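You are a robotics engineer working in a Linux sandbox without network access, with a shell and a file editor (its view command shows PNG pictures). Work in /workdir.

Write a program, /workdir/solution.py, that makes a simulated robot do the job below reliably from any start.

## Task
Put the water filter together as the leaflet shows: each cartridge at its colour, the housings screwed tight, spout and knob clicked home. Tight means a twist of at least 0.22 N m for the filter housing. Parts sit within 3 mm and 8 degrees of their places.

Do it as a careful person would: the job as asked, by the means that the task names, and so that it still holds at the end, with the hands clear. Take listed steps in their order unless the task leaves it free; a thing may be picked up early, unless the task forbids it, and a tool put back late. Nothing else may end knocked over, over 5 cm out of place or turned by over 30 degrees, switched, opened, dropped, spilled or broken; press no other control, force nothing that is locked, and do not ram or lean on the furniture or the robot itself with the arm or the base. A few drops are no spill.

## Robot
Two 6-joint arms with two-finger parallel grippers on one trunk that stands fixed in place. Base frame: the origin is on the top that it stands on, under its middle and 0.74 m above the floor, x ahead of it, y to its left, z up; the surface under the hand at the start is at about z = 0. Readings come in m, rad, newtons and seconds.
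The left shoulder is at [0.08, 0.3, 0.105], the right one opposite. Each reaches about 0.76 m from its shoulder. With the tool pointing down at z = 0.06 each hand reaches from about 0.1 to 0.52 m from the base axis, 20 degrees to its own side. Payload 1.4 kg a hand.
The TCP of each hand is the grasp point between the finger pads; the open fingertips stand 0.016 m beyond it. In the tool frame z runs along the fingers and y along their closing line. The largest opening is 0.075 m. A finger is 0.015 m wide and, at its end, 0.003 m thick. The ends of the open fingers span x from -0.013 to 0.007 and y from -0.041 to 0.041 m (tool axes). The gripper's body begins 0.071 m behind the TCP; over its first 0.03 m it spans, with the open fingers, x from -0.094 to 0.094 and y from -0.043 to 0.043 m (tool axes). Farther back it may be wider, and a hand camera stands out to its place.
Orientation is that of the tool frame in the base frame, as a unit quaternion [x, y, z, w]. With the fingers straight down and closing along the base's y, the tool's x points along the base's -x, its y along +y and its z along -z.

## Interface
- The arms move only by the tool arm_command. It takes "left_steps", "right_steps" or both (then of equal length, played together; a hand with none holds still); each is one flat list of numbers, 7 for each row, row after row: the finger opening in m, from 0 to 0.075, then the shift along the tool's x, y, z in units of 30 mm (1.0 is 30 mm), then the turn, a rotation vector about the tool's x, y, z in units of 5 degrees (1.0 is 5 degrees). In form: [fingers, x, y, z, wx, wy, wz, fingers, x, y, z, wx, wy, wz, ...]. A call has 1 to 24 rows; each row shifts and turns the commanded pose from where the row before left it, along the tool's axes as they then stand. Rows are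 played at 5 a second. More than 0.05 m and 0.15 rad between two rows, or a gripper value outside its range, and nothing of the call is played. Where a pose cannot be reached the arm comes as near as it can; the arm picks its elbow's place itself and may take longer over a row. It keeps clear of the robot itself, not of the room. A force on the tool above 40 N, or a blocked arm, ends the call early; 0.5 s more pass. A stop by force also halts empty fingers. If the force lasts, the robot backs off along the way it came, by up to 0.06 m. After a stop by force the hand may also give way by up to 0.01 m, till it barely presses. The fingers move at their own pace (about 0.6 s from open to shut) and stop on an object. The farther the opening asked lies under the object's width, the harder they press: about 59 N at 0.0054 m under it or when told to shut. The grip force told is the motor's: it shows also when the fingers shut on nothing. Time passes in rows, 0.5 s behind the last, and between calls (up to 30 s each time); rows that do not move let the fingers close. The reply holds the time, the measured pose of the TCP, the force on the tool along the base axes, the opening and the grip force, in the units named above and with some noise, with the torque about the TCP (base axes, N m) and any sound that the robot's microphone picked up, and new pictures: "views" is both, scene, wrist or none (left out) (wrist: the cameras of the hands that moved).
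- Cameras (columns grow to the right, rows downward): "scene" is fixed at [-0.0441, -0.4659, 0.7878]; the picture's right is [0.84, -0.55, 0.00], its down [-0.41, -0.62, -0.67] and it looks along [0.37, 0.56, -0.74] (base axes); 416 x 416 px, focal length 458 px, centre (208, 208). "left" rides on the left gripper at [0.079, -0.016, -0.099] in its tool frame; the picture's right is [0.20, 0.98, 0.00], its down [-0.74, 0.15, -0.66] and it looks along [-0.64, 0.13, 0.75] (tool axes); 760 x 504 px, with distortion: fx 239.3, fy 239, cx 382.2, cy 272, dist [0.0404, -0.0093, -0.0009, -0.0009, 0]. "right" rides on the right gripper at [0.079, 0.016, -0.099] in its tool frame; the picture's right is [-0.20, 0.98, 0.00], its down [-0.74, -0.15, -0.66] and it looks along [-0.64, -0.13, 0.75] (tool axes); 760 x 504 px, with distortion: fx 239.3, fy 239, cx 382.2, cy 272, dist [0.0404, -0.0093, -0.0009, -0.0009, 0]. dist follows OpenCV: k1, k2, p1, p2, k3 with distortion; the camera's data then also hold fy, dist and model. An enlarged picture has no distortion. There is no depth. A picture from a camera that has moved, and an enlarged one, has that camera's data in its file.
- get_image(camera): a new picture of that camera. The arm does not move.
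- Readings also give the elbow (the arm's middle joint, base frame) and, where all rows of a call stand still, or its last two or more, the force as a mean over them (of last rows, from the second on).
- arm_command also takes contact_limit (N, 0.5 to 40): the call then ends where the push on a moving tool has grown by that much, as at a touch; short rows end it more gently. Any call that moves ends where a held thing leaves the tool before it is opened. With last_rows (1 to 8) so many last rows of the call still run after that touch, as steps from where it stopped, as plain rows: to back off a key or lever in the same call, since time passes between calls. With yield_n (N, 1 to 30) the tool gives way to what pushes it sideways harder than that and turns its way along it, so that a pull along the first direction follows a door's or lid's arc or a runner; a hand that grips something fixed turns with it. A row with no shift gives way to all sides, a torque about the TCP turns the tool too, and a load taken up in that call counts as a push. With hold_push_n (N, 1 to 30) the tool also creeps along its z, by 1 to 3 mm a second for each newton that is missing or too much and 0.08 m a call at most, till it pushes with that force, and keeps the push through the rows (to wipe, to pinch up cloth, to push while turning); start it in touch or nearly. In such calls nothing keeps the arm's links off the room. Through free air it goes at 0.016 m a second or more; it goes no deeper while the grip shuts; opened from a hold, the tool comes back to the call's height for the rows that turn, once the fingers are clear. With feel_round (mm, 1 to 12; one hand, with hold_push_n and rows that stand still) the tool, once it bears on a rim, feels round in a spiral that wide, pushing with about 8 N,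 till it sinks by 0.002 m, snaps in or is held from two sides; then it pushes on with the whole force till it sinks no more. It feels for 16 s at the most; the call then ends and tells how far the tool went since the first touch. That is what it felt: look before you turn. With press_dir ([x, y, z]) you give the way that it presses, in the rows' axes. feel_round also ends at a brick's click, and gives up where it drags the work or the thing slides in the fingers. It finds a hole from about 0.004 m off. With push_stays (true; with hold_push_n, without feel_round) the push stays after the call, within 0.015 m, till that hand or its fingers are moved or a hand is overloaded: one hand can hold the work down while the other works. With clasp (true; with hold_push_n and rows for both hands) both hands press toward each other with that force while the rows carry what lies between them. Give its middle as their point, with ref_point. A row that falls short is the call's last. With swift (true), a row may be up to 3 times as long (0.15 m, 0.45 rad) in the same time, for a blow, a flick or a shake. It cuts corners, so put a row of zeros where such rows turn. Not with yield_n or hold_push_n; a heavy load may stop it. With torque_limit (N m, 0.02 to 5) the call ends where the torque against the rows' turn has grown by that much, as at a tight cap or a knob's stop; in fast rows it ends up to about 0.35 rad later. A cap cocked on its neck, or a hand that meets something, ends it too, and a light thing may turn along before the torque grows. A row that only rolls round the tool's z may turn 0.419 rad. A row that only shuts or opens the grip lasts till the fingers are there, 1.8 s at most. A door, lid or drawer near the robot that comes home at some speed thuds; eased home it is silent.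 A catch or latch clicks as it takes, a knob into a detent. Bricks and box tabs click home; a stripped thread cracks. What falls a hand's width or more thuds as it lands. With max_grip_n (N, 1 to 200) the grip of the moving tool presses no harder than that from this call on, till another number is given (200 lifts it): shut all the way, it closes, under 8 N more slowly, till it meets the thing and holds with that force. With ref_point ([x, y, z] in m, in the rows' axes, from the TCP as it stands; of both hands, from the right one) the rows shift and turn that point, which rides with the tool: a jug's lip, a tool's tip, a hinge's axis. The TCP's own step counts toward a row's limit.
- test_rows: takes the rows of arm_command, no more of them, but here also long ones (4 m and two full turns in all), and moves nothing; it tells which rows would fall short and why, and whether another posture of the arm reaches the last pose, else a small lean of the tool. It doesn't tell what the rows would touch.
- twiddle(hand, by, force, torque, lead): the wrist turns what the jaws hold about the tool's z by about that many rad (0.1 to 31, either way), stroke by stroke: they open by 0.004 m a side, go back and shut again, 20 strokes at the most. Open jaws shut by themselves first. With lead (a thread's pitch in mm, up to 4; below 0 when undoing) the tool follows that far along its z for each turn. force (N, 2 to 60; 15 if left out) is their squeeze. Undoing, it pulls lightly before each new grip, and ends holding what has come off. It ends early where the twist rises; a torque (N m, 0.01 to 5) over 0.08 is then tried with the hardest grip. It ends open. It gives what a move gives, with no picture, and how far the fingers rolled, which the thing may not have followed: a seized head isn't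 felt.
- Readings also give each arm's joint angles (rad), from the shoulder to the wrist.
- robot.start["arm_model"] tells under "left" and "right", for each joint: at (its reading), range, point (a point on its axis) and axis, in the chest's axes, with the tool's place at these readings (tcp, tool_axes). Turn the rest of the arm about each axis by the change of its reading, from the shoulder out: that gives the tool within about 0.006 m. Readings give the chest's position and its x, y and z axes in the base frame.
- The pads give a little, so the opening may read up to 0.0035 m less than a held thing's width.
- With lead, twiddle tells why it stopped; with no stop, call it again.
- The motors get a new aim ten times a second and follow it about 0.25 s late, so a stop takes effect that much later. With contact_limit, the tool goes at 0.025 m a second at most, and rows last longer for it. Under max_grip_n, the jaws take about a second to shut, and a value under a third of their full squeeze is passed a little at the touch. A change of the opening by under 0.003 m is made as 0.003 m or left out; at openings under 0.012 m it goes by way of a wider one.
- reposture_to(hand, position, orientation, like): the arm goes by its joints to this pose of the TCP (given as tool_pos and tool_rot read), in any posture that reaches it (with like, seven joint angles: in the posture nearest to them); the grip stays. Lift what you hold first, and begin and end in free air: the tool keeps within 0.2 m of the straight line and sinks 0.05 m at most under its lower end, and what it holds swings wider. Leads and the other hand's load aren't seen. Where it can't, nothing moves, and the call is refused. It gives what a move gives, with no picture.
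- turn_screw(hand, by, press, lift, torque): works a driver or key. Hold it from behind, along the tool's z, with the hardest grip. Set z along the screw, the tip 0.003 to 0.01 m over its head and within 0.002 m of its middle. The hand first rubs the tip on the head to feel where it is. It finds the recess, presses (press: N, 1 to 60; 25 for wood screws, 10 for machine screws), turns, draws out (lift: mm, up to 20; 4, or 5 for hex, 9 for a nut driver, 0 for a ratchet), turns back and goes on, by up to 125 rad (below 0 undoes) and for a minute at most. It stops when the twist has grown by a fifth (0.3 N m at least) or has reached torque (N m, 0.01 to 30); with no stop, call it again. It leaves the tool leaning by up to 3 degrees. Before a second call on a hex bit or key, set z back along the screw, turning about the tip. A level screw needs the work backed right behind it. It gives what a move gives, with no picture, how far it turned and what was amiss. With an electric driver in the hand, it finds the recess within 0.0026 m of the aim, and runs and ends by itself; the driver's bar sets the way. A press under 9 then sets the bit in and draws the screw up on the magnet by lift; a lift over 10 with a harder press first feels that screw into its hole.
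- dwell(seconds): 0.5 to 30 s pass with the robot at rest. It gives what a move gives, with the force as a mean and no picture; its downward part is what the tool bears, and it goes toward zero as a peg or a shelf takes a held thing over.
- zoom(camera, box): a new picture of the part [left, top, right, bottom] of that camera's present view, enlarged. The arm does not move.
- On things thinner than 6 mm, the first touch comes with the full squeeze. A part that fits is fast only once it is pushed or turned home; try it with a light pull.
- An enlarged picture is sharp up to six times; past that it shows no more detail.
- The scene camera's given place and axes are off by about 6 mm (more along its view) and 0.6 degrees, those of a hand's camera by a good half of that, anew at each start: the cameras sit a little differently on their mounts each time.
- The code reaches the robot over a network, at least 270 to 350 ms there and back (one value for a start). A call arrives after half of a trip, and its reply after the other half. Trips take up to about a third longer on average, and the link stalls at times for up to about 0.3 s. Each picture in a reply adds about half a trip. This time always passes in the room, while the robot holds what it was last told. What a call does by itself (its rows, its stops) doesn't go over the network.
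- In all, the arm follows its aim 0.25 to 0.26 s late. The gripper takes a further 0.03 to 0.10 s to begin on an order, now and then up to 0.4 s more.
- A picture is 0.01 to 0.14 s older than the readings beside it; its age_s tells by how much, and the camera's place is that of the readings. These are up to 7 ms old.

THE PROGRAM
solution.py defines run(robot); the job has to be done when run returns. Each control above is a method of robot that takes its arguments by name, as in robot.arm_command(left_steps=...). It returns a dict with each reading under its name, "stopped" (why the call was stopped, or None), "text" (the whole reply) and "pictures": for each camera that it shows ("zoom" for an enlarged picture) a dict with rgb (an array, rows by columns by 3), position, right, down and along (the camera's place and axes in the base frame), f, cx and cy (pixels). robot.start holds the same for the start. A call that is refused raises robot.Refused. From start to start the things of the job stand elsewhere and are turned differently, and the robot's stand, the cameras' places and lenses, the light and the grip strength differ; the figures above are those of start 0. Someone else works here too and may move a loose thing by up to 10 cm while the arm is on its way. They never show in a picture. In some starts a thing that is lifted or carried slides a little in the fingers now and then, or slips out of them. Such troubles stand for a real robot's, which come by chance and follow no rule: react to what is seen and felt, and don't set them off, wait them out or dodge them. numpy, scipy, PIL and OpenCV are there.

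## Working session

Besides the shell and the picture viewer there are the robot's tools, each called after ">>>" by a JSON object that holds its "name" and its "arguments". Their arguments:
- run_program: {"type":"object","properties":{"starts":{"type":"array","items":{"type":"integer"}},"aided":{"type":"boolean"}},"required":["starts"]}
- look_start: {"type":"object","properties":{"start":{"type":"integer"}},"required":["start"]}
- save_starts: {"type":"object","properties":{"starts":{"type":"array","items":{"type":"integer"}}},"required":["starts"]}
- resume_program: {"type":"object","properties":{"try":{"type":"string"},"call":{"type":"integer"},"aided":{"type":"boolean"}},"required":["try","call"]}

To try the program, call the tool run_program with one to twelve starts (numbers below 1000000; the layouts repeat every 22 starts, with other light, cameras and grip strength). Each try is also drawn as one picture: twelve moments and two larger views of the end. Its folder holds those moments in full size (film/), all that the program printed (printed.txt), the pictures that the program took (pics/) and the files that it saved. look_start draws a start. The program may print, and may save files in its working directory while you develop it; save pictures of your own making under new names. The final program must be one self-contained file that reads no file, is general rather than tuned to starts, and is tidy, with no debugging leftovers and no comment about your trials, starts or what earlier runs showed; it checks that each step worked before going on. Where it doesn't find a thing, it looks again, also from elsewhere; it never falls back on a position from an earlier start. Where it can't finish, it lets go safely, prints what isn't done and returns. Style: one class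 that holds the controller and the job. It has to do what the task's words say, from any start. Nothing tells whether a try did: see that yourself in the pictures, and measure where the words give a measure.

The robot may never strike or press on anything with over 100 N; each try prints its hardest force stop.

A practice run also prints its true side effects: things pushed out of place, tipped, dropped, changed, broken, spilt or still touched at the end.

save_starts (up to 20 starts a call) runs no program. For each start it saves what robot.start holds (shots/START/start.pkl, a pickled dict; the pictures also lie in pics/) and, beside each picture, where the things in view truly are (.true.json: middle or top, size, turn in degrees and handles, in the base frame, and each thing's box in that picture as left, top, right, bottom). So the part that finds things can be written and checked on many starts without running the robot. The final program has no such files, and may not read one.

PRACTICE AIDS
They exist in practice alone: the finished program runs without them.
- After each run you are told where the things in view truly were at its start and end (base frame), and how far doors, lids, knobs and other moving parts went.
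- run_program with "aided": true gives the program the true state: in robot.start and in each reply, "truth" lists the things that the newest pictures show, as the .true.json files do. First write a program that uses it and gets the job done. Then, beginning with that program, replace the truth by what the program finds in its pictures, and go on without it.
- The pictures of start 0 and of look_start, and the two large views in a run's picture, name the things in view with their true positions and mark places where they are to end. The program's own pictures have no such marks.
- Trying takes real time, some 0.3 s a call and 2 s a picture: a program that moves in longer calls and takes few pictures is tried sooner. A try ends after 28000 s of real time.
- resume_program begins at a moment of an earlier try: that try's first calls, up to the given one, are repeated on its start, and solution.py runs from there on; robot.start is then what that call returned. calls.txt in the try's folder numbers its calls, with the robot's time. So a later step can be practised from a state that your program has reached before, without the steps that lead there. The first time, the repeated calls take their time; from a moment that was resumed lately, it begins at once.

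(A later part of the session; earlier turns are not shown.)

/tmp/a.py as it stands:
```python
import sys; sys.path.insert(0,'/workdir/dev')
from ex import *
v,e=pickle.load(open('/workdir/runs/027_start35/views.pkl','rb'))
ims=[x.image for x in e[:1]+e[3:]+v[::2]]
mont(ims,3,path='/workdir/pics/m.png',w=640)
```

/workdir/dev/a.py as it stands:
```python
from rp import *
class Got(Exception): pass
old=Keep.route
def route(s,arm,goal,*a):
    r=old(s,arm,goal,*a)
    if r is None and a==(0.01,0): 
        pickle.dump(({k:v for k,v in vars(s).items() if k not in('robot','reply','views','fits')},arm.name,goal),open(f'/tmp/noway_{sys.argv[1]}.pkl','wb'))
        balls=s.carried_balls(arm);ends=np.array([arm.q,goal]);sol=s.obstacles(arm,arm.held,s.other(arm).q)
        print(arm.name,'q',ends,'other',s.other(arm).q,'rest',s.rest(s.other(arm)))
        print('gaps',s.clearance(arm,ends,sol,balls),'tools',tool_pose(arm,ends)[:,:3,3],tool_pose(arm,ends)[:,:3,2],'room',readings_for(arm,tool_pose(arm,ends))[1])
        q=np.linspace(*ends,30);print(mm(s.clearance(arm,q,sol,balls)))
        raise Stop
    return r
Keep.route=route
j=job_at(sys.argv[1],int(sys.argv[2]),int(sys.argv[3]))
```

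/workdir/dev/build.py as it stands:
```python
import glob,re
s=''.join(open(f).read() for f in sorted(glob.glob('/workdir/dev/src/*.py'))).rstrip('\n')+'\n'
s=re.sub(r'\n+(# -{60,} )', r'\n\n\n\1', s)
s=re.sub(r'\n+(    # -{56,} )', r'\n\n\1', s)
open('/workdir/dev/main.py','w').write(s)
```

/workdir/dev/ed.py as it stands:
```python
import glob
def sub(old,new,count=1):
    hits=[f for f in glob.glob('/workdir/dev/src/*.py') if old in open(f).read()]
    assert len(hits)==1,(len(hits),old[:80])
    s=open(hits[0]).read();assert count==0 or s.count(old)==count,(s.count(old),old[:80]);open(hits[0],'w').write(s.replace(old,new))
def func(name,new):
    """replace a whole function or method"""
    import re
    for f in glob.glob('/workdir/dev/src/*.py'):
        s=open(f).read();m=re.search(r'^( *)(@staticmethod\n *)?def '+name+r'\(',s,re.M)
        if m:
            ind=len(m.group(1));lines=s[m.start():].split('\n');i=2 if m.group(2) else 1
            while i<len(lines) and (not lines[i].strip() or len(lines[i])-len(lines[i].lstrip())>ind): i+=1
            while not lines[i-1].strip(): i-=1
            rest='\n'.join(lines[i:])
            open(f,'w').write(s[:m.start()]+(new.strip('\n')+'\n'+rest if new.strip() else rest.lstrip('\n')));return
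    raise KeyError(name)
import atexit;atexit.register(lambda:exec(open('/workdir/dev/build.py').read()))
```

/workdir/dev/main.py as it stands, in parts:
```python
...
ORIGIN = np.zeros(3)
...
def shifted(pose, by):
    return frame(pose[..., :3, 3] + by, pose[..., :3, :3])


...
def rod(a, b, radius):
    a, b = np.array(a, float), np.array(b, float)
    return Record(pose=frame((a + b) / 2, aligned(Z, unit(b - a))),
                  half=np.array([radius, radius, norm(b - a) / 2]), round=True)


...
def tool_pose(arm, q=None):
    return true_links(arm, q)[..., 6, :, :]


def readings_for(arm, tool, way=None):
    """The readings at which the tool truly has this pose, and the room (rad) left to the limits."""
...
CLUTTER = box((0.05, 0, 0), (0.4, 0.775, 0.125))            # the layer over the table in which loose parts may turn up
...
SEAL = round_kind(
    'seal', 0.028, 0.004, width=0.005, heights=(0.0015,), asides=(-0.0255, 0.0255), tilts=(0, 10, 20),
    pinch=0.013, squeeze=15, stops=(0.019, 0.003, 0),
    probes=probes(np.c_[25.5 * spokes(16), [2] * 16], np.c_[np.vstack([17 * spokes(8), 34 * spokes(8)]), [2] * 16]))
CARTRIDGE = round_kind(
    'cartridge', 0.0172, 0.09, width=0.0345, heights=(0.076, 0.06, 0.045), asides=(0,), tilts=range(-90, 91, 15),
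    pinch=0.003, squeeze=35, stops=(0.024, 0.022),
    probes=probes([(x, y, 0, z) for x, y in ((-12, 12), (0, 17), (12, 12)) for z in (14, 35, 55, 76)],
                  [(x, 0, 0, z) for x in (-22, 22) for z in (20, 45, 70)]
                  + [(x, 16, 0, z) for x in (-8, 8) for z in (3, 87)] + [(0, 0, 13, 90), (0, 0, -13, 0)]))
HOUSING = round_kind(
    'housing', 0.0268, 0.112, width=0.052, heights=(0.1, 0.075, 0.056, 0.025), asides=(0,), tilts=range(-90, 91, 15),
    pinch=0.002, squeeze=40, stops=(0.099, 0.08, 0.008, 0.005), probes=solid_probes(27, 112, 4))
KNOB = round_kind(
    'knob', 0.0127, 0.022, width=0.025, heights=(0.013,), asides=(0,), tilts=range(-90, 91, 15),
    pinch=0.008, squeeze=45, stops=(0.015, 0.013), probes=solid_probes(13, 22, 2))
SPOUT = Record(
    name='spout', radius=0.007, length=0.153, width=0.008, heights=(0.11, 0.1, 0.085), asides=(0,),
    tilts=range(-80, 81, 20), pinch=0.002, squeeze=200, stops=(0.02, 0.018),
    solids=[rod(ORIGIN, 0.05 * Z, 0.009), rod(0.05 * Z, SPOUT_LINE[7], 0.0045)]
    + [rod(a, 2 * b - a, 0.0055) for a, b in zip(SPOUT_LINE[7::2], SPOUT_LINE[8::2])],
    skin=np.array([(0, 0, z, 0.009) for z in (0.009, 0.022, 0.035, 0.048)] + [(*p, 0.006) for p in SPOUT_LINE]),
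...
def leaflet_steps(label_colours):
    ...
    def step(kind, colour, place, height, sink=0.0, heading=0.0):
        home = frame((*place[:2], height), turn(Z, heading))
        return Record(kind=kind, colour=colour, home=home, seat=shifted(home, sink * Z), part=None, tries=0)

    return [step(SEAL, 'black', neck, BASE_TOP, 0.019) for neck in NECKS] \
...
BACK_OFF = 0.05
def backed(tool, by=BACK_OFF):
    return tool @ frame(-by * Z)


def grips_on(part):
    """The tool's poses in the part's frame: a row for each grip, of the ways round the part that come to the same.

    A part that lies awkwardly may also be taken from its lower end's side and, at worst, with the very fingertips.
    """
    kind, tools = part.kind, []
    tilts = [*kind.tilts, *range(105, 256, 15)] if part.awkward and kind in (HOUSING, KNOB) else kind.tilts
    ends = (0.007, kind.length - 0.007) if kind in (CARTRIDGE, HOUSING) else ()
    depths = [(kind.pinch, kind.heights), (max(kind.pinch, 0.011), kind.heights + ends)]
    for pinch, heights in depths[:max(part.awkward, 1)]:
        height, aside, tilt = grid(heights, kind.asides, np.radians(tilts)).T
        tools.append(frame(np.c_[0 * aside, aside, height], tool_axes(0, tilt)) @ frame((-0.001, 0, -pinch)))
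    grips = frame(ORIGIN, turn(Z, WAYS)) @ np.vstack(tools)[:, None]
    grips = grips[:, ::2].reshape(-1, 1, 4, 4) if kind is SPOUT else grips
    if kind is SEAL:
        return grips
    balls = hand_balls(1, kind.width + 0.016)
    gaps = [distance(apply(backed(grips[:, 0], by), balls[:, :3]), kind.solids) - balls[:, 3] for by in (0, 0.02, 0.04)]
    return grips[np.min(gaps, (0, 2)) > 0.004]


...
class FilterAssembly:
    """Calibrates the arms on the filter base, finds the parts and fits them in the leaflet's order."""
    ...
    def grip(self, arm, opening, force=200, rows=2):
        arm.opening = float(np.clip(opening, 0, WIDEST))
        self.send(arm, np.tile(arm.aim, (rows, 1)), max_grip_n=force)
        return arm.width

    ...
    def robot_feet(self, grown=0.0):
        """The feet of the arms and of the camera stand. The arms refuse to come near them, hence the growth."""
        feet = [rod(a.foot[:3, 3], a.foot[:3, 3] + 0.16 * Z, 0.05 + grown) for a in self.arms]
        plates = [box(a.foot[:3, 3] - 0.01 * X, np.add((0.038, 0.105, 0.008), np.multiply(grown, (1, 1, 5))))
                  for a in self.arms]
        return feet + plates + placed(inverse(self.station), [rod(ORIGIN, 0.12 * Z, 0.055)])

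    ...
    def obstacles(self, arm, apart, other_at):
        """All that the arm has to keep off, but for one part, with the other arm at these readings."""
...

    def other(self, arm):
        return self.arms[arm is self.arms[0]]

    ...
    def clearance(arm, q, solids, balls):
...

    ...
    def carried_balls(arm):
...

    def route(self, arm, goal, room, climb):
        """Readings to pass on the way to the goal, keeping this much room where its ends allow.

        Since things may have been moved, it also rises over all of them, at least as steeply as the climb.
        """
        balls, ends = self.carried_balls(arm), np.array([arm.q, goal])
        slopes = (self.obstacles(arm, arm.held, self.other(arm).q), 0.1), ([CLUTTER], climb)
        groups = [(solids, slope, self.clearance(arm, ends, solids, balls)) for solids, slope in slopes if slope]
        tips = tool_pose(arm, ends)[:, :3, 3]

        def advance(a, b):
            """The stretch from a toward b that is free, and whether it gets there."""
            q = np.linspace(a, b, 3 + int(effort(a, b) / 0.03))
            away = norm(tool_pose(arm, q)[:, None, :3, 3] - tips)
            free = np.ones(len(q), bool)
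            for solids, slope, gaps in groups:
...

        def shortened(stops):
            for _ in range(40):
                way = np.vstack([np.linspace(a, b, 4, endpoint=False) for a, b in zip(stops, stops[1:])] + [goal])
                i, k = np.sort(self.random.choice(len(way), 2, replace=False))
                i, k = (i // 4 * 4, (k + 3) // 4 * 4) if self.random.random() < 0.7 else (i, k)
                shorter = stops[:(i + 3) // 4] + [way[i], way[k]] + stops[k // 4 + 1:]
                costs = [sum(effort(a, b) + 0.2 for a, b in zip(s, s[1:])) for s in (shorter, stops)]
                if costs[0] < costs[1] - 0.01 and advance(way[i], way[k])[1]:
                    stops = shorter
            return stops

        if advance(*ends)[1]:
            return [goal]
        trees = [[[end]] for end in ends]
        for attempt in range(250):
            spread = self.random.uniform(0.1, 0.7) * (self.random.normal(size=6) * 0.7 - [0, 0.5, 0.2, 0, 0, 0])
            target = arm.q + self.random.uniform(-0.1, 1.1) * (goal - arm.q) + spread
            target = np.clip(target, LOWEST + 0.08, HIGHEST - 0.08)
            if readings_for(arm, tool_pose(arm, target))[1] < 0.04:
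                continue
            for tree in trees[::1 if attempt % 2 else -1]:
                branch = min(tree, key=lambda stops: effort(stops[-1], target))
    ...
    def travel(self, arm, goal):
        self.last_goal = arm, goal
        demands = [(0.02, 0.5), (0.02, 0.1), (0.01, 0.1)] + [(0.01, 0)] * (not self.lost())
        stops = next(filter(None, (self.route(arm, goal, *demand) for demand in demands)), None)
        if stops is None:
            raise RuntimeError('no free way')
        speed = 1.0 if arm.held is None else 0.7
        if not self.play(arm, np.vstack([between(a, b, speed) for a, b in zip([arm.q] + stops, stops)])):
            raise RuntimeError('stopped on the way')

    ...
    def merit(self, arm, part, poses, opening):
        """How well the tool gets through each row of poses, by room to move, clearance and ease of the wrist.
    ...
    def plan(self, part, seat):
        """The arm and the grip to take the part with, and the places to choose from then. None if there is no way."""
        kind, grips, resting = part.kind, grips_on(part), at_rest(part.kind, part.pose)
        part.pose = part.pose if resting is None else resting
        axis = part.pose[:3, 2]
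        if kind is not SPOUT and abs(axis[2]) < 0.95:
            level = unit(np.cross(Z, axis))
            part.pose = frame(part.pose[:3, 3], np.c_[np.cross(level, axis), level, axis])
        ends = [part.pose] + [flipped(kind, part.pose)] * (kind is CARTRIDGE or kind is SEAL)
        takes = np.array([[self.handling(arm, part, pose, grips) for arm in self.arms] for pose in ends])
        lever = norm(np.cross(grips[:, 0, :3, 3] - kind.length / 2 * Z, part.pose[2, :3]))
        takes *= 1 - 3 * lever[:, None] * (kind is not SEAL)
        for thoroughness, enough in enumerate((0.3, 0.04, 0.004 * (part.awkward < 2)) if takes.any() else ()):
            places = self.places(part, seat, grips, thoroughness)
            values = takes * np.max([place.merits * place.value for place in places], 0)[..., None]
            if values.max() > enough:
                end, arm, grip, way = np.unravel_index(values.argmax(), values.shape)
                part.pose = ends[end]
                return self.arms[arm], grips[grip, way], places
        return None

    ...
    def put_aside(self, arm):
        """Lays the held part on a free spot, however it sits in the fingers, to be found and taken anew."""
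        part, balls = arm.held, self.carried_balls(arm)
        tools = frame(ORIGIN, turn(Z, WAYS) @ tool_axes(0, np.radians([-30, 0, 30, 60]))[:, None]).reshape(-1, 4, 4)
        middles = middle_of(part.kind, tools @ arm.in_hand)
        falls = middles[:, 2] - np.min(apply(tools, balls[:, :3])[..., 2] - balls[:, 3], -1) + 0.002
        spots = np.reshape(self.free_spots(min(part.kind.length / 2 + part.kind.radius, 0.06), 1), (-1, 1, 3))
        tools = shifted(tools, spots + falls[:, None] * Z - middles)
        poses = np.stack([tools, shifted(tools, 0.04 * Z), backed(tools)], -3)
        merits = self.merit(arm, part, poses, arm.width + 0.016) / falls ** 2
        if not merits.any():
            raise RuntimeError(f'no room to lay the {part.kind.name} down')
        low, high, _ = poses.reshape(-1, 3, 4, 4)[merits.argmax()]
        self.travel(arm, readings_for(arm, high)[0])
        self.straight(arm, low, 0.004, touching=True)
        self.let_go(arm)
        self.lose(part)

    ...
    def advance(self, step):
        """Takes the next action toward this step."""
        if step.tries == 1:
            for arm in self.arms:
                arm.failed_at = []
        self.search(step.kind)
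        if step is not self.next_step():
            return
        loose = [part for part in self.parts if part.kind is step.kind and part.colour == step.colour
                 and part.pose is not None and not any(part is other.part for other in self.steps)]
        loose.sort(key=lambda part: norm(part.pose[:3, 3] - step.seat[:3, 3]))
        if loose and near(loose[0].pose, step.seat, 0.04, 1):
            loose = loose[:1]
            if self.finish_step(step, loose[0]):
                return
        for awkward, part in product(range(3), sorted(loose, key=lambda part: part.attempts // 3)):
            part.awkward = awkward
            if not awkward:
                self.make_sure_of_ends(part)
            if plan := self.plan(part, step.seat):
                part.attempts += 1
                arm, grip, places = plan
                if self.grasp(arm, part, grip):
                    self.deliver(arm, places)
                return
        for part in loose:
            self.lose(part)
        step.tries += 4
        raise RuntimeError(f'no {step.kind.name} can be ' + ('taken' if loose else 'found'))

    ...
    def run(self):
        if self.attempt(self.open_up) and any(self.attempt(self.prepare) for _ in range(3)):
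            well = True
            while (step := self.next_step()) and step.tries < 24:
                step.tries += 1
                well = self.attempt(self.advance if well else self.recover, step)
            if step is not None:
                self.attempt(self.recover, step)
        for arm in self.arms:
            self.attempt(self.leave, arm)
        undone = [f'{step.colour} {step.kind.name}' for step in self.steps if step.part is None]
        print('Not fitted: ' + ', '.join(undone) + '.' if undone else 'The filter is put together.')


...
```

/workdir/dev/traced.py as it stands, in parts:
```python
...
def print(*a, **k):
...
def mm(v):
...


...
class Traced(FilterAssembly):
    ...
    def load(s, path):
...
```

View /workdir/runs/054_start216/film.png

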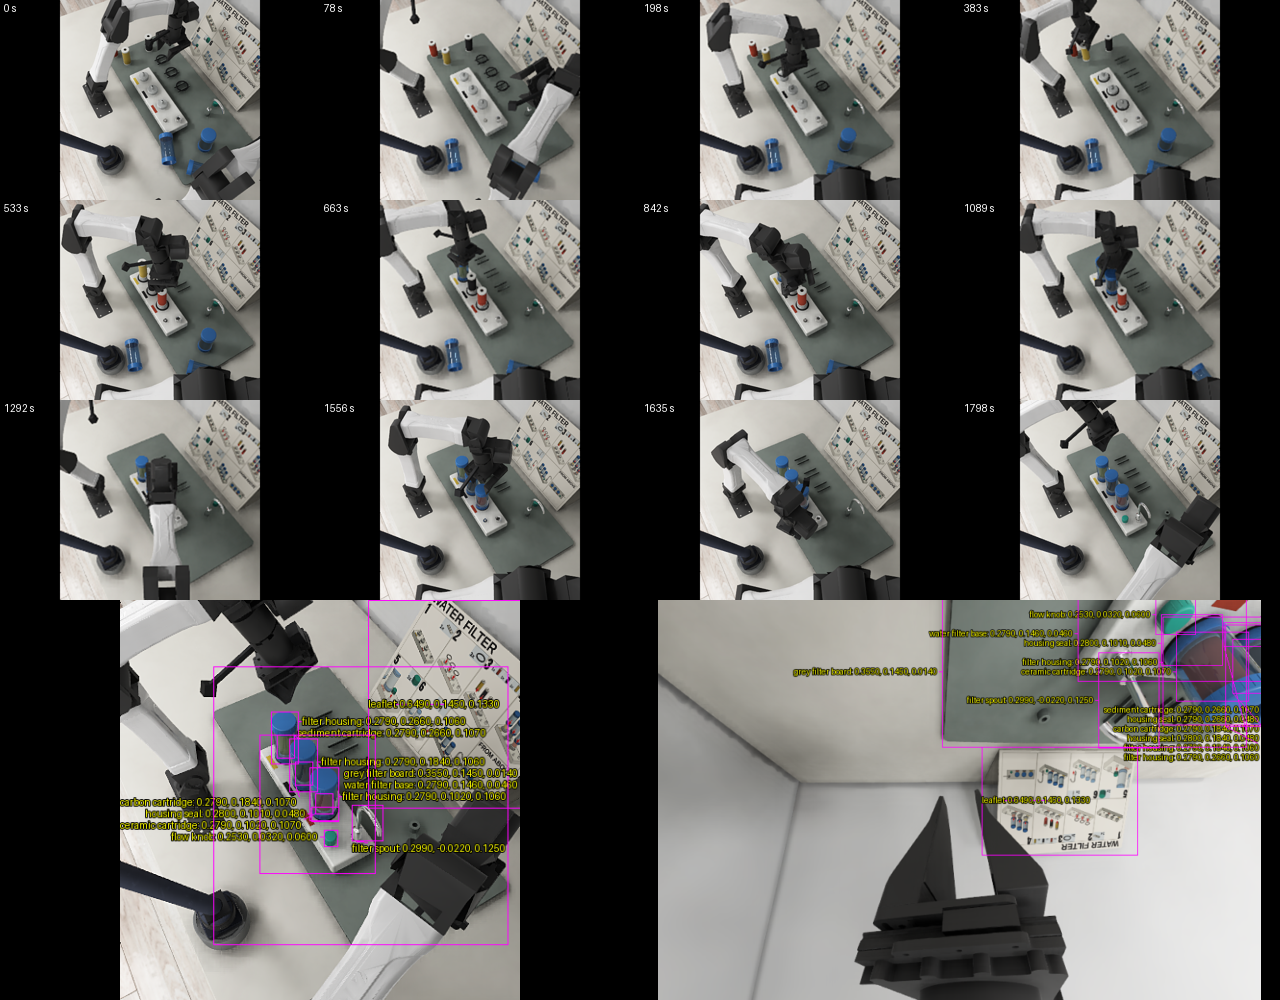

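```bash
cd /workdir/dev; cat > e.py <<'E'
from ed import *
# routes
sub('''        slopes = (self.obstacles(arm, arm.held, self.other(arm).q), 0.1), ([CLUTTER], climb)
''','''        obstacles = self.obstacles(arm, arm.held, self.other(arm).q)
        slopes = (obstacles, 0.1), ([CLUTTER], climb)
''')
sub('''        def shortened(stops):''','''        def roots(end):
            """The end, and the straight ways back and up from it that hardly get narrower."""
            tool = tool_pose(arm, end)
            outs, reach = readings_for(arm, np.array([backed(tool), shifted(tool, BACK_OFF * Z)]))
            gaps = self.clearance(arm, np.linspace(end, outs, 12), obstacles, balls)
            return [[end]] + [[end, out] for out in outs[(reach > 0.04) & (gaps.min(0) > gaps[0] - 0.003)]]

        def shortened(stops):''')
sub("trees = [[[end]] for end in ends]","trees = [roots(end) for end in ends]")
sub('''        self.last_goal = arm, goal
        demands''','''        self.last_goal = arm, goal
        if arm.held is None and arm.width > arm.opening + 0.005:
            self.grip(arm, arm.opening, rows=1)
        demands''')
sub("[rod(ORIGIN, 0.12 * Z, 0.055)]","[rod(ORIGIN, 0.12 * Z, 0.055 + grown / 2)]")
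# tries
sub("part=None, tries=0)","part=None,\n                      tries=0, misses=0)")
sub("step.tries += 4","step.misses += 1")
sub("step.tries < 24:","step.tries < 36 and step.misses < 6:")
# grips
sub('''    tilts = [*kind.tilts, *range(105, 256, 15)] if part.awkward and kind in (HOUSING, KNOB) else kind.tilts
    ends = (0.007, kind.length - 0.007) if kind in (CARTRIDGE, HOUSING) else ()
    depths = [(kind.pinch, kind.heights), (max(kind.pinch, 0.011), kind.heights + ends)]
''','''    tilts = [*kind.tilts, *range(105, 256, 15)] if part.awkward and kind not in (SEAL, CARTRIDGE) else kind.tilts
    spare = (0.007, kind.length - 0.007) if kind in (CARTRIDGE, HOUSING) else (0.07, 0.06) * (kind is SPOUT)
    depths = [(kind.pinch, kind.heights), (max(kind.pinch, 0.011), kind.heights + spare)]
''')
sub("grips[:, ::2].reshape(-1, 1, 4, 4) if kind is SPOUT","grips[:, ::1 if part.awkward > 1 else 2].reshape(-1, 1, 4, 4) if kind is SPOUT")
sub('''        """The arm and the grip to take the part with, and the places to choose from then. None if there is no way."""
''','''        """The arm and the grip to take the part with, and the places to choose from then. None if there is no way.

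        As a last resort it is taken though no way on is known, to be laid down where there may be one.
        """
''')
sub('''            values = takes * np.max([place.merits * place.value for place in places], 0)[..., None]
''','''            onward = np.max([place.merits * (place.value + 1e-6) for place in places], 0) + 1e-9
            values = takes * onward[..., None]
''')
sub("merits = self.merit(arm, part, poses, arm.width + 0.016) / falls ** 2","merits = self.merit(arm, part, poses, arm.width + 0.016) / falls ** 2 * self.random.uniform(0.6, 1, len(falls))")
E
python e.py; awk 'length>120' main.py; python a.py 054_start207 836 827 2>&1 | tail -5;  (time python a4.py 15 > a4_1.txt) 2>&1 | grep real; paste <(cut -d']' -f3 a4_0.txt) <(cut -d']' -f3 a4_1.txt) | tail -62
```

```text
         ~~~~~^^
  File "/workdir/dev/traced.py", line 2061, in run
    while (step := self.next_step()) and step.tries < 36 and step.misses < 6:
                                                             ^^^^^^^^^^^
AttributeError: 'types.SimpleNamespace' object has no attribute 'misses'
Still running in the background as job /tmp/bash_jobs.1000/118c5d6fdaa5 (pid 15021).
```

```bash
cd /workdir/dev; paste <(cut -d']' -f3 a4_0.txt) <(cut -d']' -f3 a4_1.txt) | head -62; python - <<'E'
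s=open('/workdir/dev/dbg.txt').read()
s=s.replace("""        for a in s.arms:
            vars(a).setdefault('told_mounts', [])
""","""        for a in s.arms:
            vars(a).setdefault('told_mounts', [])
        for a in s.steps:
            vars(a).setdefault('misses', 0)
""")
open('/workdir/dev/dbg.txt','w').write(s)
E
```

```text
 2 0.001 right 4.0	 2 0.003 right 12.9
 2 0.0 left 3.6	 2 0.003 right 12.8
 2 0.482 right 2.8	 2 0.592 right 8.6
 2 0.001 right 3.6	 2 0.001 right 12.3
 2 0.0 left 3.9	 2 0.003 right 12.6
 2 0.366 right 2.9	 2 0.429 right 8.5
 2 0.002 right 3.7	 2 0.546 right 8.9
 2 0.0 right 3.8	 2 0.002 right 12.7
 2 0.435 left 2.7	 2 0.478 left 8.9
 2 0.0 right 3.6	 2 0.276 right 8.5
 2 0.397 right 2.6	 2 0.514 right 8.7
 2 0.003 right 3.9	 2 0.58 right 8.1
 2 0.509 right 3.4	 2 0.552 right 12.7
 2 0.001 left 3.7	 2 0.351 left 8.8
 None 0 None 3.6	 2 0.002 left 12.8
 2 0.001 right 4.3	 2 0.001 right 12.9
 2 0.002 left 4.5	 2 0.002 left 13.6
 2 0.002 right 4.4	 2 0.588 right 12.2
 2 0.002 right 4.6	 2 0.002 right 12.3
 2 0.473 right 4.8	 2 0.587 right 12.5
 2 0.001 right 4.3	 2 0.002 right 12.5
 2 0.0 left 4.3	 2 0.001 left 12.9
 2 0.0 right 4.3	 2 0.001 left 12.7
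 2 0.001 right 4.5	 2 0.568 right 12.9
 0 0.547 right 0.8	 0 0.547 right 0.8
 2 0.002 right 4.5	 2 0.519 right 8.3
 2 0.0 left 4.3	 2 0.001 left 12.3
 2 0.249 right 4.3	 2 0.766 right 12.1
 2 0.506 right 4.4	 2 0.55 right 11.9
 2 0.711 left 3.2	 2 0.002 right 12.3
 2 0.0 left 4.3	 2 0.001 left 12.5
 None 0 None 4.2	 2 0.582 right 12.4
 2 0.002 right 4.4	 2 0.568 right 12.1
 2 0.535 right 3.2	 2 0.535 right 8.0
 2 0.0 left 4.3	 2 0.0 left 13.2
 2 0.0 right 4.2	 2 0.001 right 12.7
 2 0.491 right 3.3	 2 0.491 right 9.1
 2 0.0 right 4.4	 2 0.0 right 11.7
 2 0.002 right 4.5	 2 0.587 right 7.7
 2 0.505 right 3.2	 2 0.505 right 6.9
 2 0.498 right 3.1	 2 0.498 right 6.2
 2 0.533 right 3.2	 2 0.533 right 7.0
 2 0.002 right 4.4	 2 0.589 right 11.5
 None 0 None 4.3	 2 0.0 left 10.8
 None 0 None 0.4	 2 0.0 left 10.3
 2 0.0 right 4.8	 2 0.359 right 11.6
 2 0.002 right 4.8	 2 0.374 right 10.6
 2 0.511 left 3.8	 2 0.511 left 7.1
 2 0.002 right 4.9	 2 0.002 right 9.7
 2 0.555 right 4.7	 2 0.555 right 9.2
 2 0.002 left 4.9	 2 0.002 left 11.0
 2 0.002 right 4.9	 2 0.001 right 11.4
 2 0.001 right 5.0	 2 0.656 right 11.6
 2 0.0 left 4.9	 2 0.002 left 11.6
 2 0.002 right 5.1	
 None 0 None 4.8	
 2 0.349 left 4.9	
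 2 0.002 left 5.1	
 2 0.002 right 4.9	
 2 0.566 right 5.2	
none 5 makeshift 36 of 60	
```

```bash
cd /workdir/dev; sleep 45; tail -1 a4_1.txt; python a.py 054_start207 836 827 2>&1 | tail -5; sed -n '/def route/,/def look/p' dbg.txt | head -40; cat mk.py
```

```text
054_start200 [ -70.8 -277.9   17.7] [999.   -5.8 -44.2] 2 0.003 right 10.4
#827 0s === step 10 chrome spout try 23
#829 1965s   RESYNC right [  19.     0.2   37.6  -40.6  448.1 -475.2] [-0.4, -0.8, -1.3]
DIVERGED at 831 get_image arm_command
    def route(s, arm, goal, *a):
        r = super().route(arm, goal, *a)
        if r is not None and arm.held is not None and DROPS.get(arm.held.kind.name, 0) > 0:
            import random
            if random.random() < DROPS.get('p', 1):
                DROPS[arm.held.kind.name] -= 1
                s.robot.drop = random.uniform(0.15, 0.85), min(arm.width + 0.012, WIDEST)
                s.say('  TEST DROP', s.robot.drop)
        if r is None:
            print('      no route', a)
        return r

    def watch(s):
        known = vars(s).setdefault('known', [])
        for t in s.robot.truth:
            c = np.array(t['centre'])
            near = min(norm(c - s.robot.last[a.name + '_tool_pos']) for a in s.arms)
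            if not any(n == t['name'] and norm(c - k) < 0.005 for n, k in known):
                if s.robot.n > 3 and sum(n == t['name'] for n, k in known) >= (3 if 'housing' in t['name'] else 1) and near > 0.11:
                    s.say('  TRUTH', t['name'], mm(c if s.base_true is None else apply(inverse(s.base_true), c[None])[0]), t.get('tilt'), t['yaw'])
                if near > 0.11 or not any(a.held for a in s.arms):
                    known.append((t['name'], c))

    def look_scene(s):
"""mk.py [try call]: solution.py = main + harness"""
import sys,os
exec(open('/workdir/dev/build.py').read())
d=open('/workdir/dev/dbg.txt').read();m=open('/workdir/dev/main.py').read()
open('/workdir/dev/traced.py','w').write(m+d)
if len(sys.argv)>2: d=d.replace('RESUME = None',f'RESUME = ({sys.argv[1]!r}, {sys.argv[2]})')
d=d.replace('DROPS = {}','DROPS = dict('+os.environ.get('DROPS','')+')')
open('/workdir/solution.py','w').write(m+d)
```

```bash
cd /workdir/dev; cat > a2.py <<'E'
from rp import *
import time
for d in ('054_start207','052_start98'):
    st,name,goal=pickle.load(open(f'/tmp/noway_{d}.pkl','rb'))
    s=FilterAssembly.__new__(FilterAssembly);vars(s).update(st)
    arm=s.arms[name=='right'];arm.width=arm.opening
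    for k in range(4):
      for dem in ((.02,.5),(.02,.1),(.01,.1)):
        t=time.time();r=s.route(arm,goal,*dem)
        if r:
            q=np.vstack([np.linspace(a,b,20) for a,b in zip([arm.q]+r,r)]);c=s.clearance(arm,q,s.obstacles(arm,None,s.other(arm).q),s.carried_balls(arm))
            print(d,dem,len(r),mm(c.min()),round(time.time()-t,1));break
      else: print(d,'none')
E
python a2.py; tail -1 a4_1.txt
```

```text
054_start207 (0.02, 0.5) 2 5.6 0.2
054_start207 (0.02, 0.5) 2 5.7 0.2
054_start207 (0.02, 0.5) 2 5.7 0.2
054_start207 (0.02, 0.5) 2 5.7 0.3
052_start98 (0.02, 0.5) 2 6.7 1.6
052_start98 (0.02, 0.5) 2 6.7 0.8
052_start98 (0.02, 0.5) 3 6.7 0.8
052_start98 (0.02, 0.5) 2 6.7 0.8
none 0 makeshift 28 of 60
```

```bash
cd /workdir/dev; DROPS="spout=1,first=10" python mk.py; grep -n "^DROPS" /workdir/solution.py
```

```text
2079:DROPS = dict(spout=1,first=10)
```

>>> {"name": "run_program", "arguments": {"starts": [207,214,212,200,220,221,209,204,216,208], "aided": true}}

```text
start 207: the program ran to its end; ended at 292 s after 113 calls; force stops 0; side effects: none; picture: runs/055_start207/film.png
truly, at the start (base frame, m): housing seal middle [0.415, 0.34, 0.021], turned -90.0 degrees; sediment cartridge middle [0.275, 0.401, 0.055], turned -128.0 degrees; housing seal middle [0.415, 0.248, 0.021], turned -90.0 degrees; carbon cartridge middle [0.379, 0.46, 0.055], turned 152.0 degrees; housing seal middle [0.415, 0.156, 0.021], turned -90.0 degrees; ceramic cartridge middle [0.291, 0.559, 0.017], turned -179.0 degrees; filter housing middle [0.245, -0.08, 0.066], turned -90.0 degrees; filter housing middle [0.262, -0.18, 0.037], turned -97.0 degrees; filter housing middle [0.386, -0.133, 0.037], turned -14.0 degrees;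 filter spout middle [0.43, -0.048, 0.087], turned -90.0 degrees; flow knob middle [0.448, 0.089, 0.021], turned -81.0 degrees; water filter base middle [0.28, 0.145, 0.046], turned -90.0 degrees; grey filter board middle [0.355, 0.145, 0.014], turned -90.0 degrees
truly, at the end (base frame, m): housing seal middle [0.415, 0.34, 0.021], turned -90.0 degrees; sediment cartridge middle [0.275, 0.401, 0.055], turned -128.0 degrees; housing seal middle [0.415, 0.248, 0.021], turned -90.0 degrees; carbon cartridge middle [0.379, 0.46, 0.055], turned 152.0 degrees; housing seal middle [0.415, 0.156, 0.021], turned -90.0 degrees; ceramic cartridge middle [0.291, 0.559, 0.017], turned -179.0 degrees; filter housing middle [0.245, -0.08, 0.066], turned -90.0 degrees; filter housing middle [0.265, -0.139, 0.037], turned 84.0 degrees; filter housing middle [0.687, -0.217, 0.027], turned -1.0 degrees; filter spout middle [0.363, -0.103, 0.018], turned -180.0 degrees; flow knob middle [0.448, 0.089, 0.021], turned -81.0 degrees; water filter base middle [0.28, 0.145, 0.046], turned -90.0 degrees; grey filter board middle [0.355, 0.145, 0.014], turned -90.0 degrees; leaflet middle [0.642, 0.16, 0.133], turned -89.0 degrees
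Not fitted: chrome spout.

start 214: the program ran to its end; ended at 4566 s after 485 calls; force stops 0; side effects: none; picture: runs/055_start214/film.png
truly, at the start (base frame, m): housing seal middle [0.365, 0.39, 0.021], turned -90.0 degrees; sediment cartridge middle [0.262, 0.513, 0.055], turned -77.0 degrees; housing seal middle [0.365, 0.298, 0.021], turned -90.0 degrees; carbon cartridge middle [0.33, 0.53, 0.055], turned -138.0 degrees; housing seal middle [0.365, 0.206, 0.021], turned -90.0 degrees; ceramic cartridge middle [0.153, 0.546, 0.055], turned -129.0 degrees; filter housing middle [0.195, -0.03, 0.066], turned -90.0 degrees; filter housing middle [0.15, -0.115, 0.037], turned 146.0 degrees; filter housing middle [0.321, -0.096, 0.037], turned 168.0 degrees; filter spout middle [0.38, 0.002, 0.087], turned -90.0 degrees; flow knob middle [0.438, 0.165, 0.021], turned -78.0 degrees; grey filter board middle [0.305, 0.195, 0.014], turned -90.0 degrees; water filter base middle [0.23, 0.195, 0.046], turned -90.0 degrees; leaflet middle [0.59, 0.193, 0.133], turned -92.0 degrees
truly, at the end (base frame, m): housing seal middle [0.365, 0.39, 0.021], turned -90.0 degrees; sediment cartridge middle [0.262, 0.513, 0.055], turned -77.0 degrees; housing seal middle [0.365, 0.298, 0.021], turned -90.0 degrees; carbon cartridge middle [0.33, 0.53, 0.055], turned -138.0 degrees; housing seal middle [0.365, 0.206, 0.021], turned -90.0 degrees; ceramic cartridge middle [0.153, 0.546, 0.055], turned -129.0 degrees; filter housing middle [0.195, -0.03, 0.066], turned -90.0 degrees; filter housing middle [0.15, -0.115, 0.037], turned 143.0 degrees; filter housing middle [0.321, -0.096, 0.037], turned 168.0 degrees; filter spout middle [0.16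, -0.027, 0.047], turned -72.0 degrees; flow knob middle [0.438, 0.165, 0.021], turned -78.0 degrees; water filter base middle [0.23, 0.195, 0.046], turned -90.0 degrees; grey filter board middle [0.305, 0.195, 0.014], turned -90.0 degrees; leaflet middle [0.59, 0.193, 0.133], turned -92.0 degrees
Not fitted: chrome spout.

start 212: the program ran to its end; ended at 445 s after 156 calls; force stops 0; side effects: none; picture: runs/055_start212/film.png
truly, at the start (base frame, m): housing seal middle [0.415, 0.24, 0.021], turned -90.0 degrees; sediment cartridge middle [0.27, 0.265, 0.055], turned 117.0 degrees; housing seal middle [0.415, 0.148, 0.021], turned -90.0 degrees; carbon cartridge middle [0.378, 0.321, 0.055], turned 76.0 degrees; housing seal middle [0.415, 0.056, 0.021], turned -90.0 degrees; ceramic cartridge middle [0.226, 0.367, 0.055], turned 85.0 degrees; filter housing middle [0.245, -0.18, 0.066], turned -90.0 degrees; filter housing middle [0.169, -0.255, 0.034], turned -130.0 degrees; filter housing middle [0.302, -0.195, 0.037], turned 144.0 degrees; filter spout middle [0.43, -0.148, 0.087], turned -90.0 degrees; flow knob middle [0.509, -0.069, 0.021], turned 180.0 degrees; grey filter board middle [0.355, 0.045, 0.014], turned -90.0 degrees; water filter base middle [0.28, 0.045, 0.046], turned -90.0 degrees; leaflet middle [0.638, 0.055, 0.133], turned -90.0 degrees
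truly, at the end (base frame, m): housing seal middle [0.415, 0.24, 0.021], turned -90.0 degrees; sediment cartridge middle [0.27, 0.265, 0.055], turned 117.0 degrees; housing seal middle [0.415, 0.148, 0.021], turned -90.0 degrees; carbon cartridge middle [0.378, 0.321, 0.055], turned 76.0 degrees; housing seal middle [0.415, 0.056, 0.021], turned -90.0 degrees; ceramic cartridge middle [0.226, 0.367, 0.055], turned 85.0 degrees; filter housing middle [0.245, -0.18, 0.066], turned -90.0 degrees; filter housing middle [0.169, -0.255, 0.034], turned -130.0 degrees; filter housing middle [0.302, -0.195, 0.037], turned 144.0 degrees; filter spout middle [0.3, -0.122, 0.125], turned -90.0 degrees; flow knob middle [0.509, -0.069, 0.021], turned 180.0 degrees; water filter base middle [0.28, 0.045, 0.046], turned -90.0 degrees; grey filter board middle [0.355, 0.045, 0.014], turned -90.0 degrees; leaflet middle [0.638, 0.055, 0.133], turned -90.0 degrees
The filter is put together.

start 200: the program ran to its end; ended at 439 s after 145 calls; force stops 0; side effects: none; picture: runs/055_start200/film.png
truly, at the start (base frame, m): housing seal middle [0.365, 0.29, 0.021], turned -90.0 degrees; sediment cartridge middle [0.154, 0.349, 0.055], turned 50.0 degrees; housing seal middle [0.365, 0.198, 0.021], turned -90.0 degrees; carbon cartridge middle [0.355, 0.386, 0.055], turned 53.0 degrees; housing seal middle [0.365, 0.106, 0.021], turned -90.0 degrees; ceramic cartridge middle [0.251, 0.442, 0.055], turned -24.0 degrees; filter housing middle [0.167, -0.122, 0.037], turned 122.0 degrees; filter housing middle [0.195, -0.25, 0.037], turned 127.0 degrees; filter housing middle [0.29, -0.175, 0.066], turned -90.0 degrees; filter spout middle [0.38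, -0.099, 0.087], turned -90.0 degrees; flow knob middle [0.431, 0.001, 0.021], turned -86.0 degrees; grey filter board middle [0.305, 0.095, 0.014], turned -90.0 degrees; water filter base middle [0.23, 0.095, 0.046], turned -90.0 degrees; leaflet middle [0.592, 0.075, 0.133], turned -92.0 degrees
truly, at the end (base frame, m): housing seal middle [0.365, 0.29, 0.021], turned -90.0 degrees; sediment cartridge middle [0.154, 0.349, 0.055], turned 50.0 degrees; housing seal middle [0.365, 0.198, 0.021], turned -90.0 degrees; carbon cartridge middle [0.355, 0.386, 0.055], turned 53.0 degrees; housing seal middle [0.365, 0.106, 0.021], turned -90.0 degrees; ceramic cartridge middle [0.251, 0.442, 0.055], turned -25.0 degrees; filter housing middle [0.166, -0.122, 0.037], turned 122.0 degrees; filter housing middle [0.193, -0.249, 0.037], turned 130.0 degrees; filter housing middle [0.288, -0.175, 0.066], turned -90.0 degrees; filter spout middle [0.25, -0.072, 0.125], turned -89.0 degrees; flow knob middle [0.431, 0.001, 0.021], turned -86.0 degrees; water filter base middle [0.23, 0.095, 0.046], turned -90.0 degrees; grey filter board middle [0.305, 0.095, 0.014], turned -90.0 degrees; leaflet middle [0.592, 0.075, 0.133], turned -92.0 degrees
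The filter is put together.

start 220: the program ran to its end; ended at 4260 s after 473 calls; force stops 0; side effects: none; picture: runs/055_start220/film.png
truly, at the start (base frame, m): housing seal middle [0.415, 0.29, 0.021], turned -90.0 degrees; sediment cartridge middle [0.273, 0.345, 0.055], turned -5.0 degrees; housing seal middle [0.415, 0.198, 0.021], turned -90.0 degrees; carbon cartridge middle [0.33, 0.37, 0.055], turned -90.0 degrees; housing seal middle [0.415, 0.106, 0.021], turned -90.0 degrees; ceramic cartridge middle [0.205, 0.399, 0.055], turned 167.0 degrees; filter housing middle [0.245, -0.13, 0.066], turned -90.0 degrees; filter housing middle [0.267, -0.263, 0.037], turned -166.0 degrees; filter housing middle [0.34, -0.175, 0.066], turned -90.0 degrees; filter spout middle [0.43, -0.098, 0.087], turned -90.0 degrees; flow knob middle [0.474, 0.065, 0.021], turned 41.0 degrees; grey filter board middle [0.355, 0.095, 0.014], turned -90.0 degrees; water filter base middle [0.28, 0.095, 0.046], turned -90.0 degrees; leaflet middle [0.644, 0.077, 0.133], turned -92.0 degrees
truly, at the end (base frame, m): housing seal middle [0.415, 0.29, 0.021], turned -90.0 degrees; sediment cartridge middle [0.273, 0.345, 0.055], turned -5.0 degrees; housing seal middle [0.415, 0.198, 0.021], turned -90.0 degrees; carbon cartridge middle [0.33, 0.37, 0.055], turned -90.0 degrees; housing seal middle [0.415, 0.106, 0.021], turned -90.0 degrees; ceramic cartridge middle [0.205, 0.399, 0.055], turned 167.0 degrees; filter housing middle [0.237, -0.124, 0.066], turned -86.0 degrees; filter housing middle [0.267, -0.263, 0.037], turned -166.0 degrees; filter housing middle [0.34, -0.175, 0.066], turned -90.0 degrees; filter spout middle [0.304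, -0.132, 0.038], turned -33.0 degrees; flow knob middle [0.474, 0.065, 0.021], turned 41.0 degrees; water filter base middle [0.28, 0.095, 0.046], turned -90.0 degrees; grey filter board middle [0.355, 0.095, 0.014], turned -90.0 degrees; leaflet middle [0.644, 0.077, 0.133], turned -92.0 degrees
Not fitted: chrome spout.

start 221: the program ran to its end; ended at 337 s after 115 calls; force stops 0; side effects: none; picture: runs/055_start221/film.png
truly, at the start (base frame, m): housing seal middle [0.415, 0.24, 0.021], turned -90.0 degrees; sediment cartridge middle [0.254, 0.248, 0.055], turned 47.0 degrees; housing seal middle [0.415, 0.148, 0.021], turned -90.0 degrees; carbon cartridge middle [0.301, 0.327, 0.055], turned -11.0 degrees; housing seal middle [0.415, 0.056, 0.021], turned -90.0 degrees; ceramic cartridge middle [0.223, 0.36, 0.055], turned 135.0 degrees; filter housing middle [0.221, -0.169, 0.037], turned 86.0 degrees; filter housing middle [0.217, -0.306, 0.037], turned 172.0 degrees; filter housing middle [0.413, -0.269, 0.037], turned 91.0 degrees; filter spout middle [0.43, -0.148, 0.087], turned -90.0 degrees; flow knob middle [0.473, -0.101, 0.021], turned 45.0 degrees; grey filter board middle [0.355, 0.045, 0.014], turned -90.0 degrees; water filter base middle [0.28, 0.045, 0.046], turned -90.0 degrees; leaflet middle [0.639, 0.047, 0.133], turned -92.0 degrees
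truly, at the end (base frame, m): housing seal middle [0.415, 0.24, 0.021], turned -90.0 degrees; sediment cartridge middle [0.254, 0.248, 0.055], turned 47.0 degrees; housing seal middle [0.415, 0.148, 0.021], turned -90.0 degrees; carbon cartridge middle [0.301, 0.327, 0.055], turned -11.0 degrees; housing seal middle [0.415, 0.056, 0.021], turned -90.0 degrees; ceramic cartridge middle [0.223, 0.36, 0.055], turned 134.0 degrees; filter housing middle [0.221, -0.169, 0.037], turned 86.0 degrees; filter housing middle [0.217, -0.306, 0.037], turned 172.0 degrees; filter housing middle [0.428, -0.687, 0.027], turned -88.0 degrees; filter spout middle [0.366, -0.184, 0.018], turned -35.0 degrees; flow knob middle [0.473, -0.101, 0.021], turned 45.0 degrees; water filter base middle [0.28, 0.045, 0.046], turned -90.0 degrees; grey filter board middle [0.355, 0.045, 0.014], turned -90.0 degrees; leaflet middle [0.639, 0.047, 0.133], turned -92.0 degrees
Not fitted: chrome spout.

start 209: the program ran to its end; ended at 238 s after 96 calls; force stops 0; side effects: none; picture: runs/055_start209/film.png
truly, at the start (base frame, m): housing seal middle [0.415, 0.34, 0.021], turned -90.0 degrees; sediment cartridge middle [0.311, 0.371, 0.055], turned 77.0 degrees; housing seal middle [0.415, 0.248, 0.021], turned -90.0 degrees; carbon cartridge middle [0.343, 0.438, 0.055], turned 135.0 degrees; housing seal middle [0.415, 0.156, 0.021], turned -90.0 degrees; ceramic cartridge middle [0.234, 0.458, 0.055], turned -99.0 degrees; filter housing middle [0.173, -0.116, 0.035], turned -118.0 degrees; filter housing middle [0.129, -0.195, 0.027], turned -179.0 degrees; filter housing middle [0.34, -0.125, 0.066], turned -90.0 degrees; filter spout middle [0.43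, -0.048, 0.087], turned -90.0 degrees; flow knob middle [0.377, 0.057, 0.021], turned -107.0 degrees; grey filter board middle [0.355, 0.145, 0.014], turned -90.0 degrees; water filter base middle [0.28, 0.145, 0.046], turned -90.0 degrees; leaflet middle [0.653, 0.121, 0.133], turned -90.0 degrees
truly, at the end (base frame, m): housing seal middle [0.415, 0.34, 0.021], turned -90.0 degrees; sediment cartridge middle [0.311, 0.371, 0.055], turned 77.0 degrees; housing seal middle [0.415, 0.248, 0.021], turned -90.0 degrees; carbon cartridge middle [0.343, 0.438, 0.055], turned 135.0 degrees; housing seal middle [0.415, 0.156, 0.021], turned -90.0 degrees; ceramic cartridge middle [0.234, 0.458, 0.055], turned -99.0 degrees; filter housing middle [0.173, -0.116, 0.035], turned -118.0 degrees; filter housing middle [0.129, -0.195, 0.027], turned -179.0 degrees; filter housing middle [0.34, -0.125, 0.066], turned -90.0 degrees; filter spout middle [0.43, -0.048, 0.087], turned -90.0 degrees; flow knob middle [0.377, 0.057, 0.021], turned -107.0 degrees; water filter base middle [0.28, 0.145, 0.046], turned -90.0 degrees; grey filter board middle [0.355, 0.145, 0.014], turned -90.0 degrees; leaflet middle [0.653, 0.121, 0.133], turned -90.0 degrees
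Not fitted: chrome spout.

start 204: the program ran to its end; ended at 4364 s after 487 calls; force stops 0; side effects: none; picture: runs/055_start204/film.png
truly, at the start (base frame, m): housing seal middle [0.415, 0.24, 0.021], turned -90.0 degrees; sediment cartridge middle [0.216, 0.265, 0.055], turned -149.0 degrees; housing seal middle [0.415, 0.148, 0.021], turned -90.0 degrees; carbon cartridge middle [0.353, 0.317, 0.055], turned -36.0 degrees; housing seal middle [0.415, 0.056, 0.021], turned -90.0 degrees; ceramic cartridge middle [0.278, 0.394, 0.055], turned -120.0 degrees; filter housing middle [0.245, -0.18, 0.066], turned -90.0 degrees; filter housing middle [0.236, -0.31, 0.037], turned 157.0 degrees; filter housing middle [0.363, -0.29, 0.037], turned -57.0 degrees; filter spout middle [0.43, -0.149, 0.087], turned -90.0 degrees; flow knob middle [0.414, -0.009, 0.021], turned -177.0 degrees; grey filter board middle [0.355, 0.045, 0.014], turned -90.0 degrees; water filter base middle [0.28, 0.045, 0.046], turned -90.0 degrees; leaflet middle [0.643, 0.042, 0.133], turned -89.0 degrees
truly, at the end (base frame, m): housing seal middle [0.415, 0.24, 0.021], turned -90.0 degrees; sediment cartridge middle [0.216, 0.265, 0.055], turned -149.0 degrees; housing seal middle [0.415, 0.148, 0.021], turned -90.0 degrees; carbon cartridge middle [0.353, 0.317, 0.055], turned -36.0 degrees; housing seal middle [0.415, 0.056, 0.021], turned -90.0 degrees; ceramic cartridge middle [0.278, 0.394, 0.055], turned -120.0 degrees; filter housing middle [0.245, -0.18, 0.066], turned -90.0 degrees; filter housing middle [0.236, -0.31, 0.037], turned 157.0 degrees; filter housing middle [0.363, -0.29, 0.037], turned -57.0 degrees; filter spout middle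 [0.322, -0.156, 0.021], turned -77.0 degrees; flow knob middle [0.414, -0.009, 0.021], turned -177.0 degrees; water filter base middle [0.28, 0.045, 0.046], turned -90.0 degrees; grey filter board middle [0.355, 0.045, 0.014], turned -90.0 degrees
Not fitted: chrome spout.

start 216: the program ran to its end; ended at 2268 s after 331 calls; force stops 0; side effects: none; picture: runs/055_start216/film.png
truly, at the start (base frame, m): housing seal middle [0.415, 0.34, 0.021], turned -90.0 degrees; sediment cartridge middle [0.265, 0.411, 0.055], turned 110.0 degrees; housing seal middle [0.415, 0.248, 0.021], turned -90.0 degrees; carbon cartridge middle [0.397, 0.434, 0.055], turned -70.0 degrees; housing seal middle [0.415, 0.156, 0.021], turned -90.0 degrees; ceramic cartridge middle [0.231, 0.486, 0.055], turned 165.0 degrees; filter housing middle [0.203, -0.07, 0.037], turned 157.0 degrees; filter housing middle [0.272, -0.207, 0.037], turned -134.0 degrees; filter housing middle [0.34, -0.125, 0.066], turned -90.0 degrees; filter spout middle [0.43, -0.049, 0.087], turned -90.0 degrees; flow knob middle [0.491, 0.008, 0.021], turned -31.0 degrees; grey filter board middle [0.355, 0.145, 0.014], turned -90.0 degrees; water filter base middle [0.28, 0.145, 0.046], turned -90.0 degrees; leaflet middle [0.649, 0.145, 0.133], turned -90.0 degrees
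truly, at the end (base frame, m): housing seal middle [0.415, 0.34, 0.021], turned -90.0 degrees; sediment cartridge middle [0.265, 0.411, 0.055], turned 110.0 degrees; housing seal middle [0.415, 0.248, 0.021], turned -90.0 degrees; carbon cartridge middle [0.397, 0.434, 0.055], turned -70.0 degrees; housing seal middle [0.415, 0.156, 0.021], turned -90.0 degrees; ceramic cartridge middle [0.231, 0.486, 0.055], turned 165.0 degrees; filter housing middle [0.085, -0.028, 0.027], turned -18.0 degrees; filter housing middle [0.272, -0.207, 0.037], turned -134.0 degrees; filter housing middle [0.34, -0.125, 0.066], turned -90.0 degrees; filter spout middle [0.3, -0.022, 0.125], turned -90.0 degrees; flow knob middle [0.491, 0.008, 0.021], turned -31.0 degrees; water filter base middle [0.28, 0.145, 0.046], turned -90.0 degrees; grey filter board middle [0.355, 0.145, 0.014], turned -90.0 degrees; leaflet middle [0.649, 0.145, 0.133], turned -90.0 degrees
The filter is put together.

start 208: the program ran to its end; ended at 4273 s after 469 calls; force stops 0; side effects: none; picture: runs/055_start208/film.png
truly, at the start (base frame, m): housing seal middle [0.415, 0.34, 0.021], turned -90.0 degrees; sediment cartridge middle [0.194, 0.387, 0.055], turned 92.0 degrees; housing seal middle [0.415, 0.248, 0.021], turned -90.0 degrees; carbon cartridge middle [0.311, 0.44, 0.055], turned -108.0 degrees; housing seal middle [0.415, 0.156, 0.021], turned -90.0 degrees; ceramic cartridge middle [0.226, 0.483, 0.055], turned -138.0 degrees; filter housing middle [0.245, -0.08, 0.066], turned -90.0 degrees; filter housing middle [0.251, -0.135, 0.037], turned 111.0 degrees; filter housing middle [0.34, -0.125, 0.066], turned -90.0 degrees; filter spout middle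 [0.43, -0.048, 0.087], turned -90.0 degrees; flow knob middle [0.484, 0.029, 0.021], turned -72.0 degrees; water filter base middle [0.28, 0.145, 0.046], turned -90.0 degrees; grey filter board middle [0.355, 0.145, 0.014], turned -90.0 degrees
truly, at the end (base frame, m): housing seal middle [0.415, 0.34, 0.021], turned -90.0 degrees; sediment cartridge middle [0.194, 0.387, 0.055], turned 92.0 degrees; housing seal middle [0.415, 0.248, 0.021], turned -90.0 degrees; carbon cartridge middle [0.311, 0.44, 0.055], turned -108.0 degrees; housing seal middle [0.415, 0.156, 0.021], turned -90.0 degrees; ceramic cartridge middle [0.226, 0.483, 0.055], turned -138.0 degrees; filter housing middle [0.244, -0.08, 0.066], turned -89.0 degrees; filter housing middle [0.251, -0.134, 0.037], turned 111.0 degrees; filter housing middle [0.34, -0.125, 0.066], turned -90.0 degrees; filter spout middle [0.328, -0.023, 0.028], turned -86.0 degrees; flow knob middle [0.484, 0.029, 0.021], turned -72.0 degrees; water filter base middle [0.28, 0.145, 0.046], turned -90.0 degrees; grey filter board middle [0.355, 0.145, 0.014], turned -90.0 degrees; leaflet middle [0.64, 0.173, 0.133], turned -91.0 degrees
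Not fitted: chrome spout.
```

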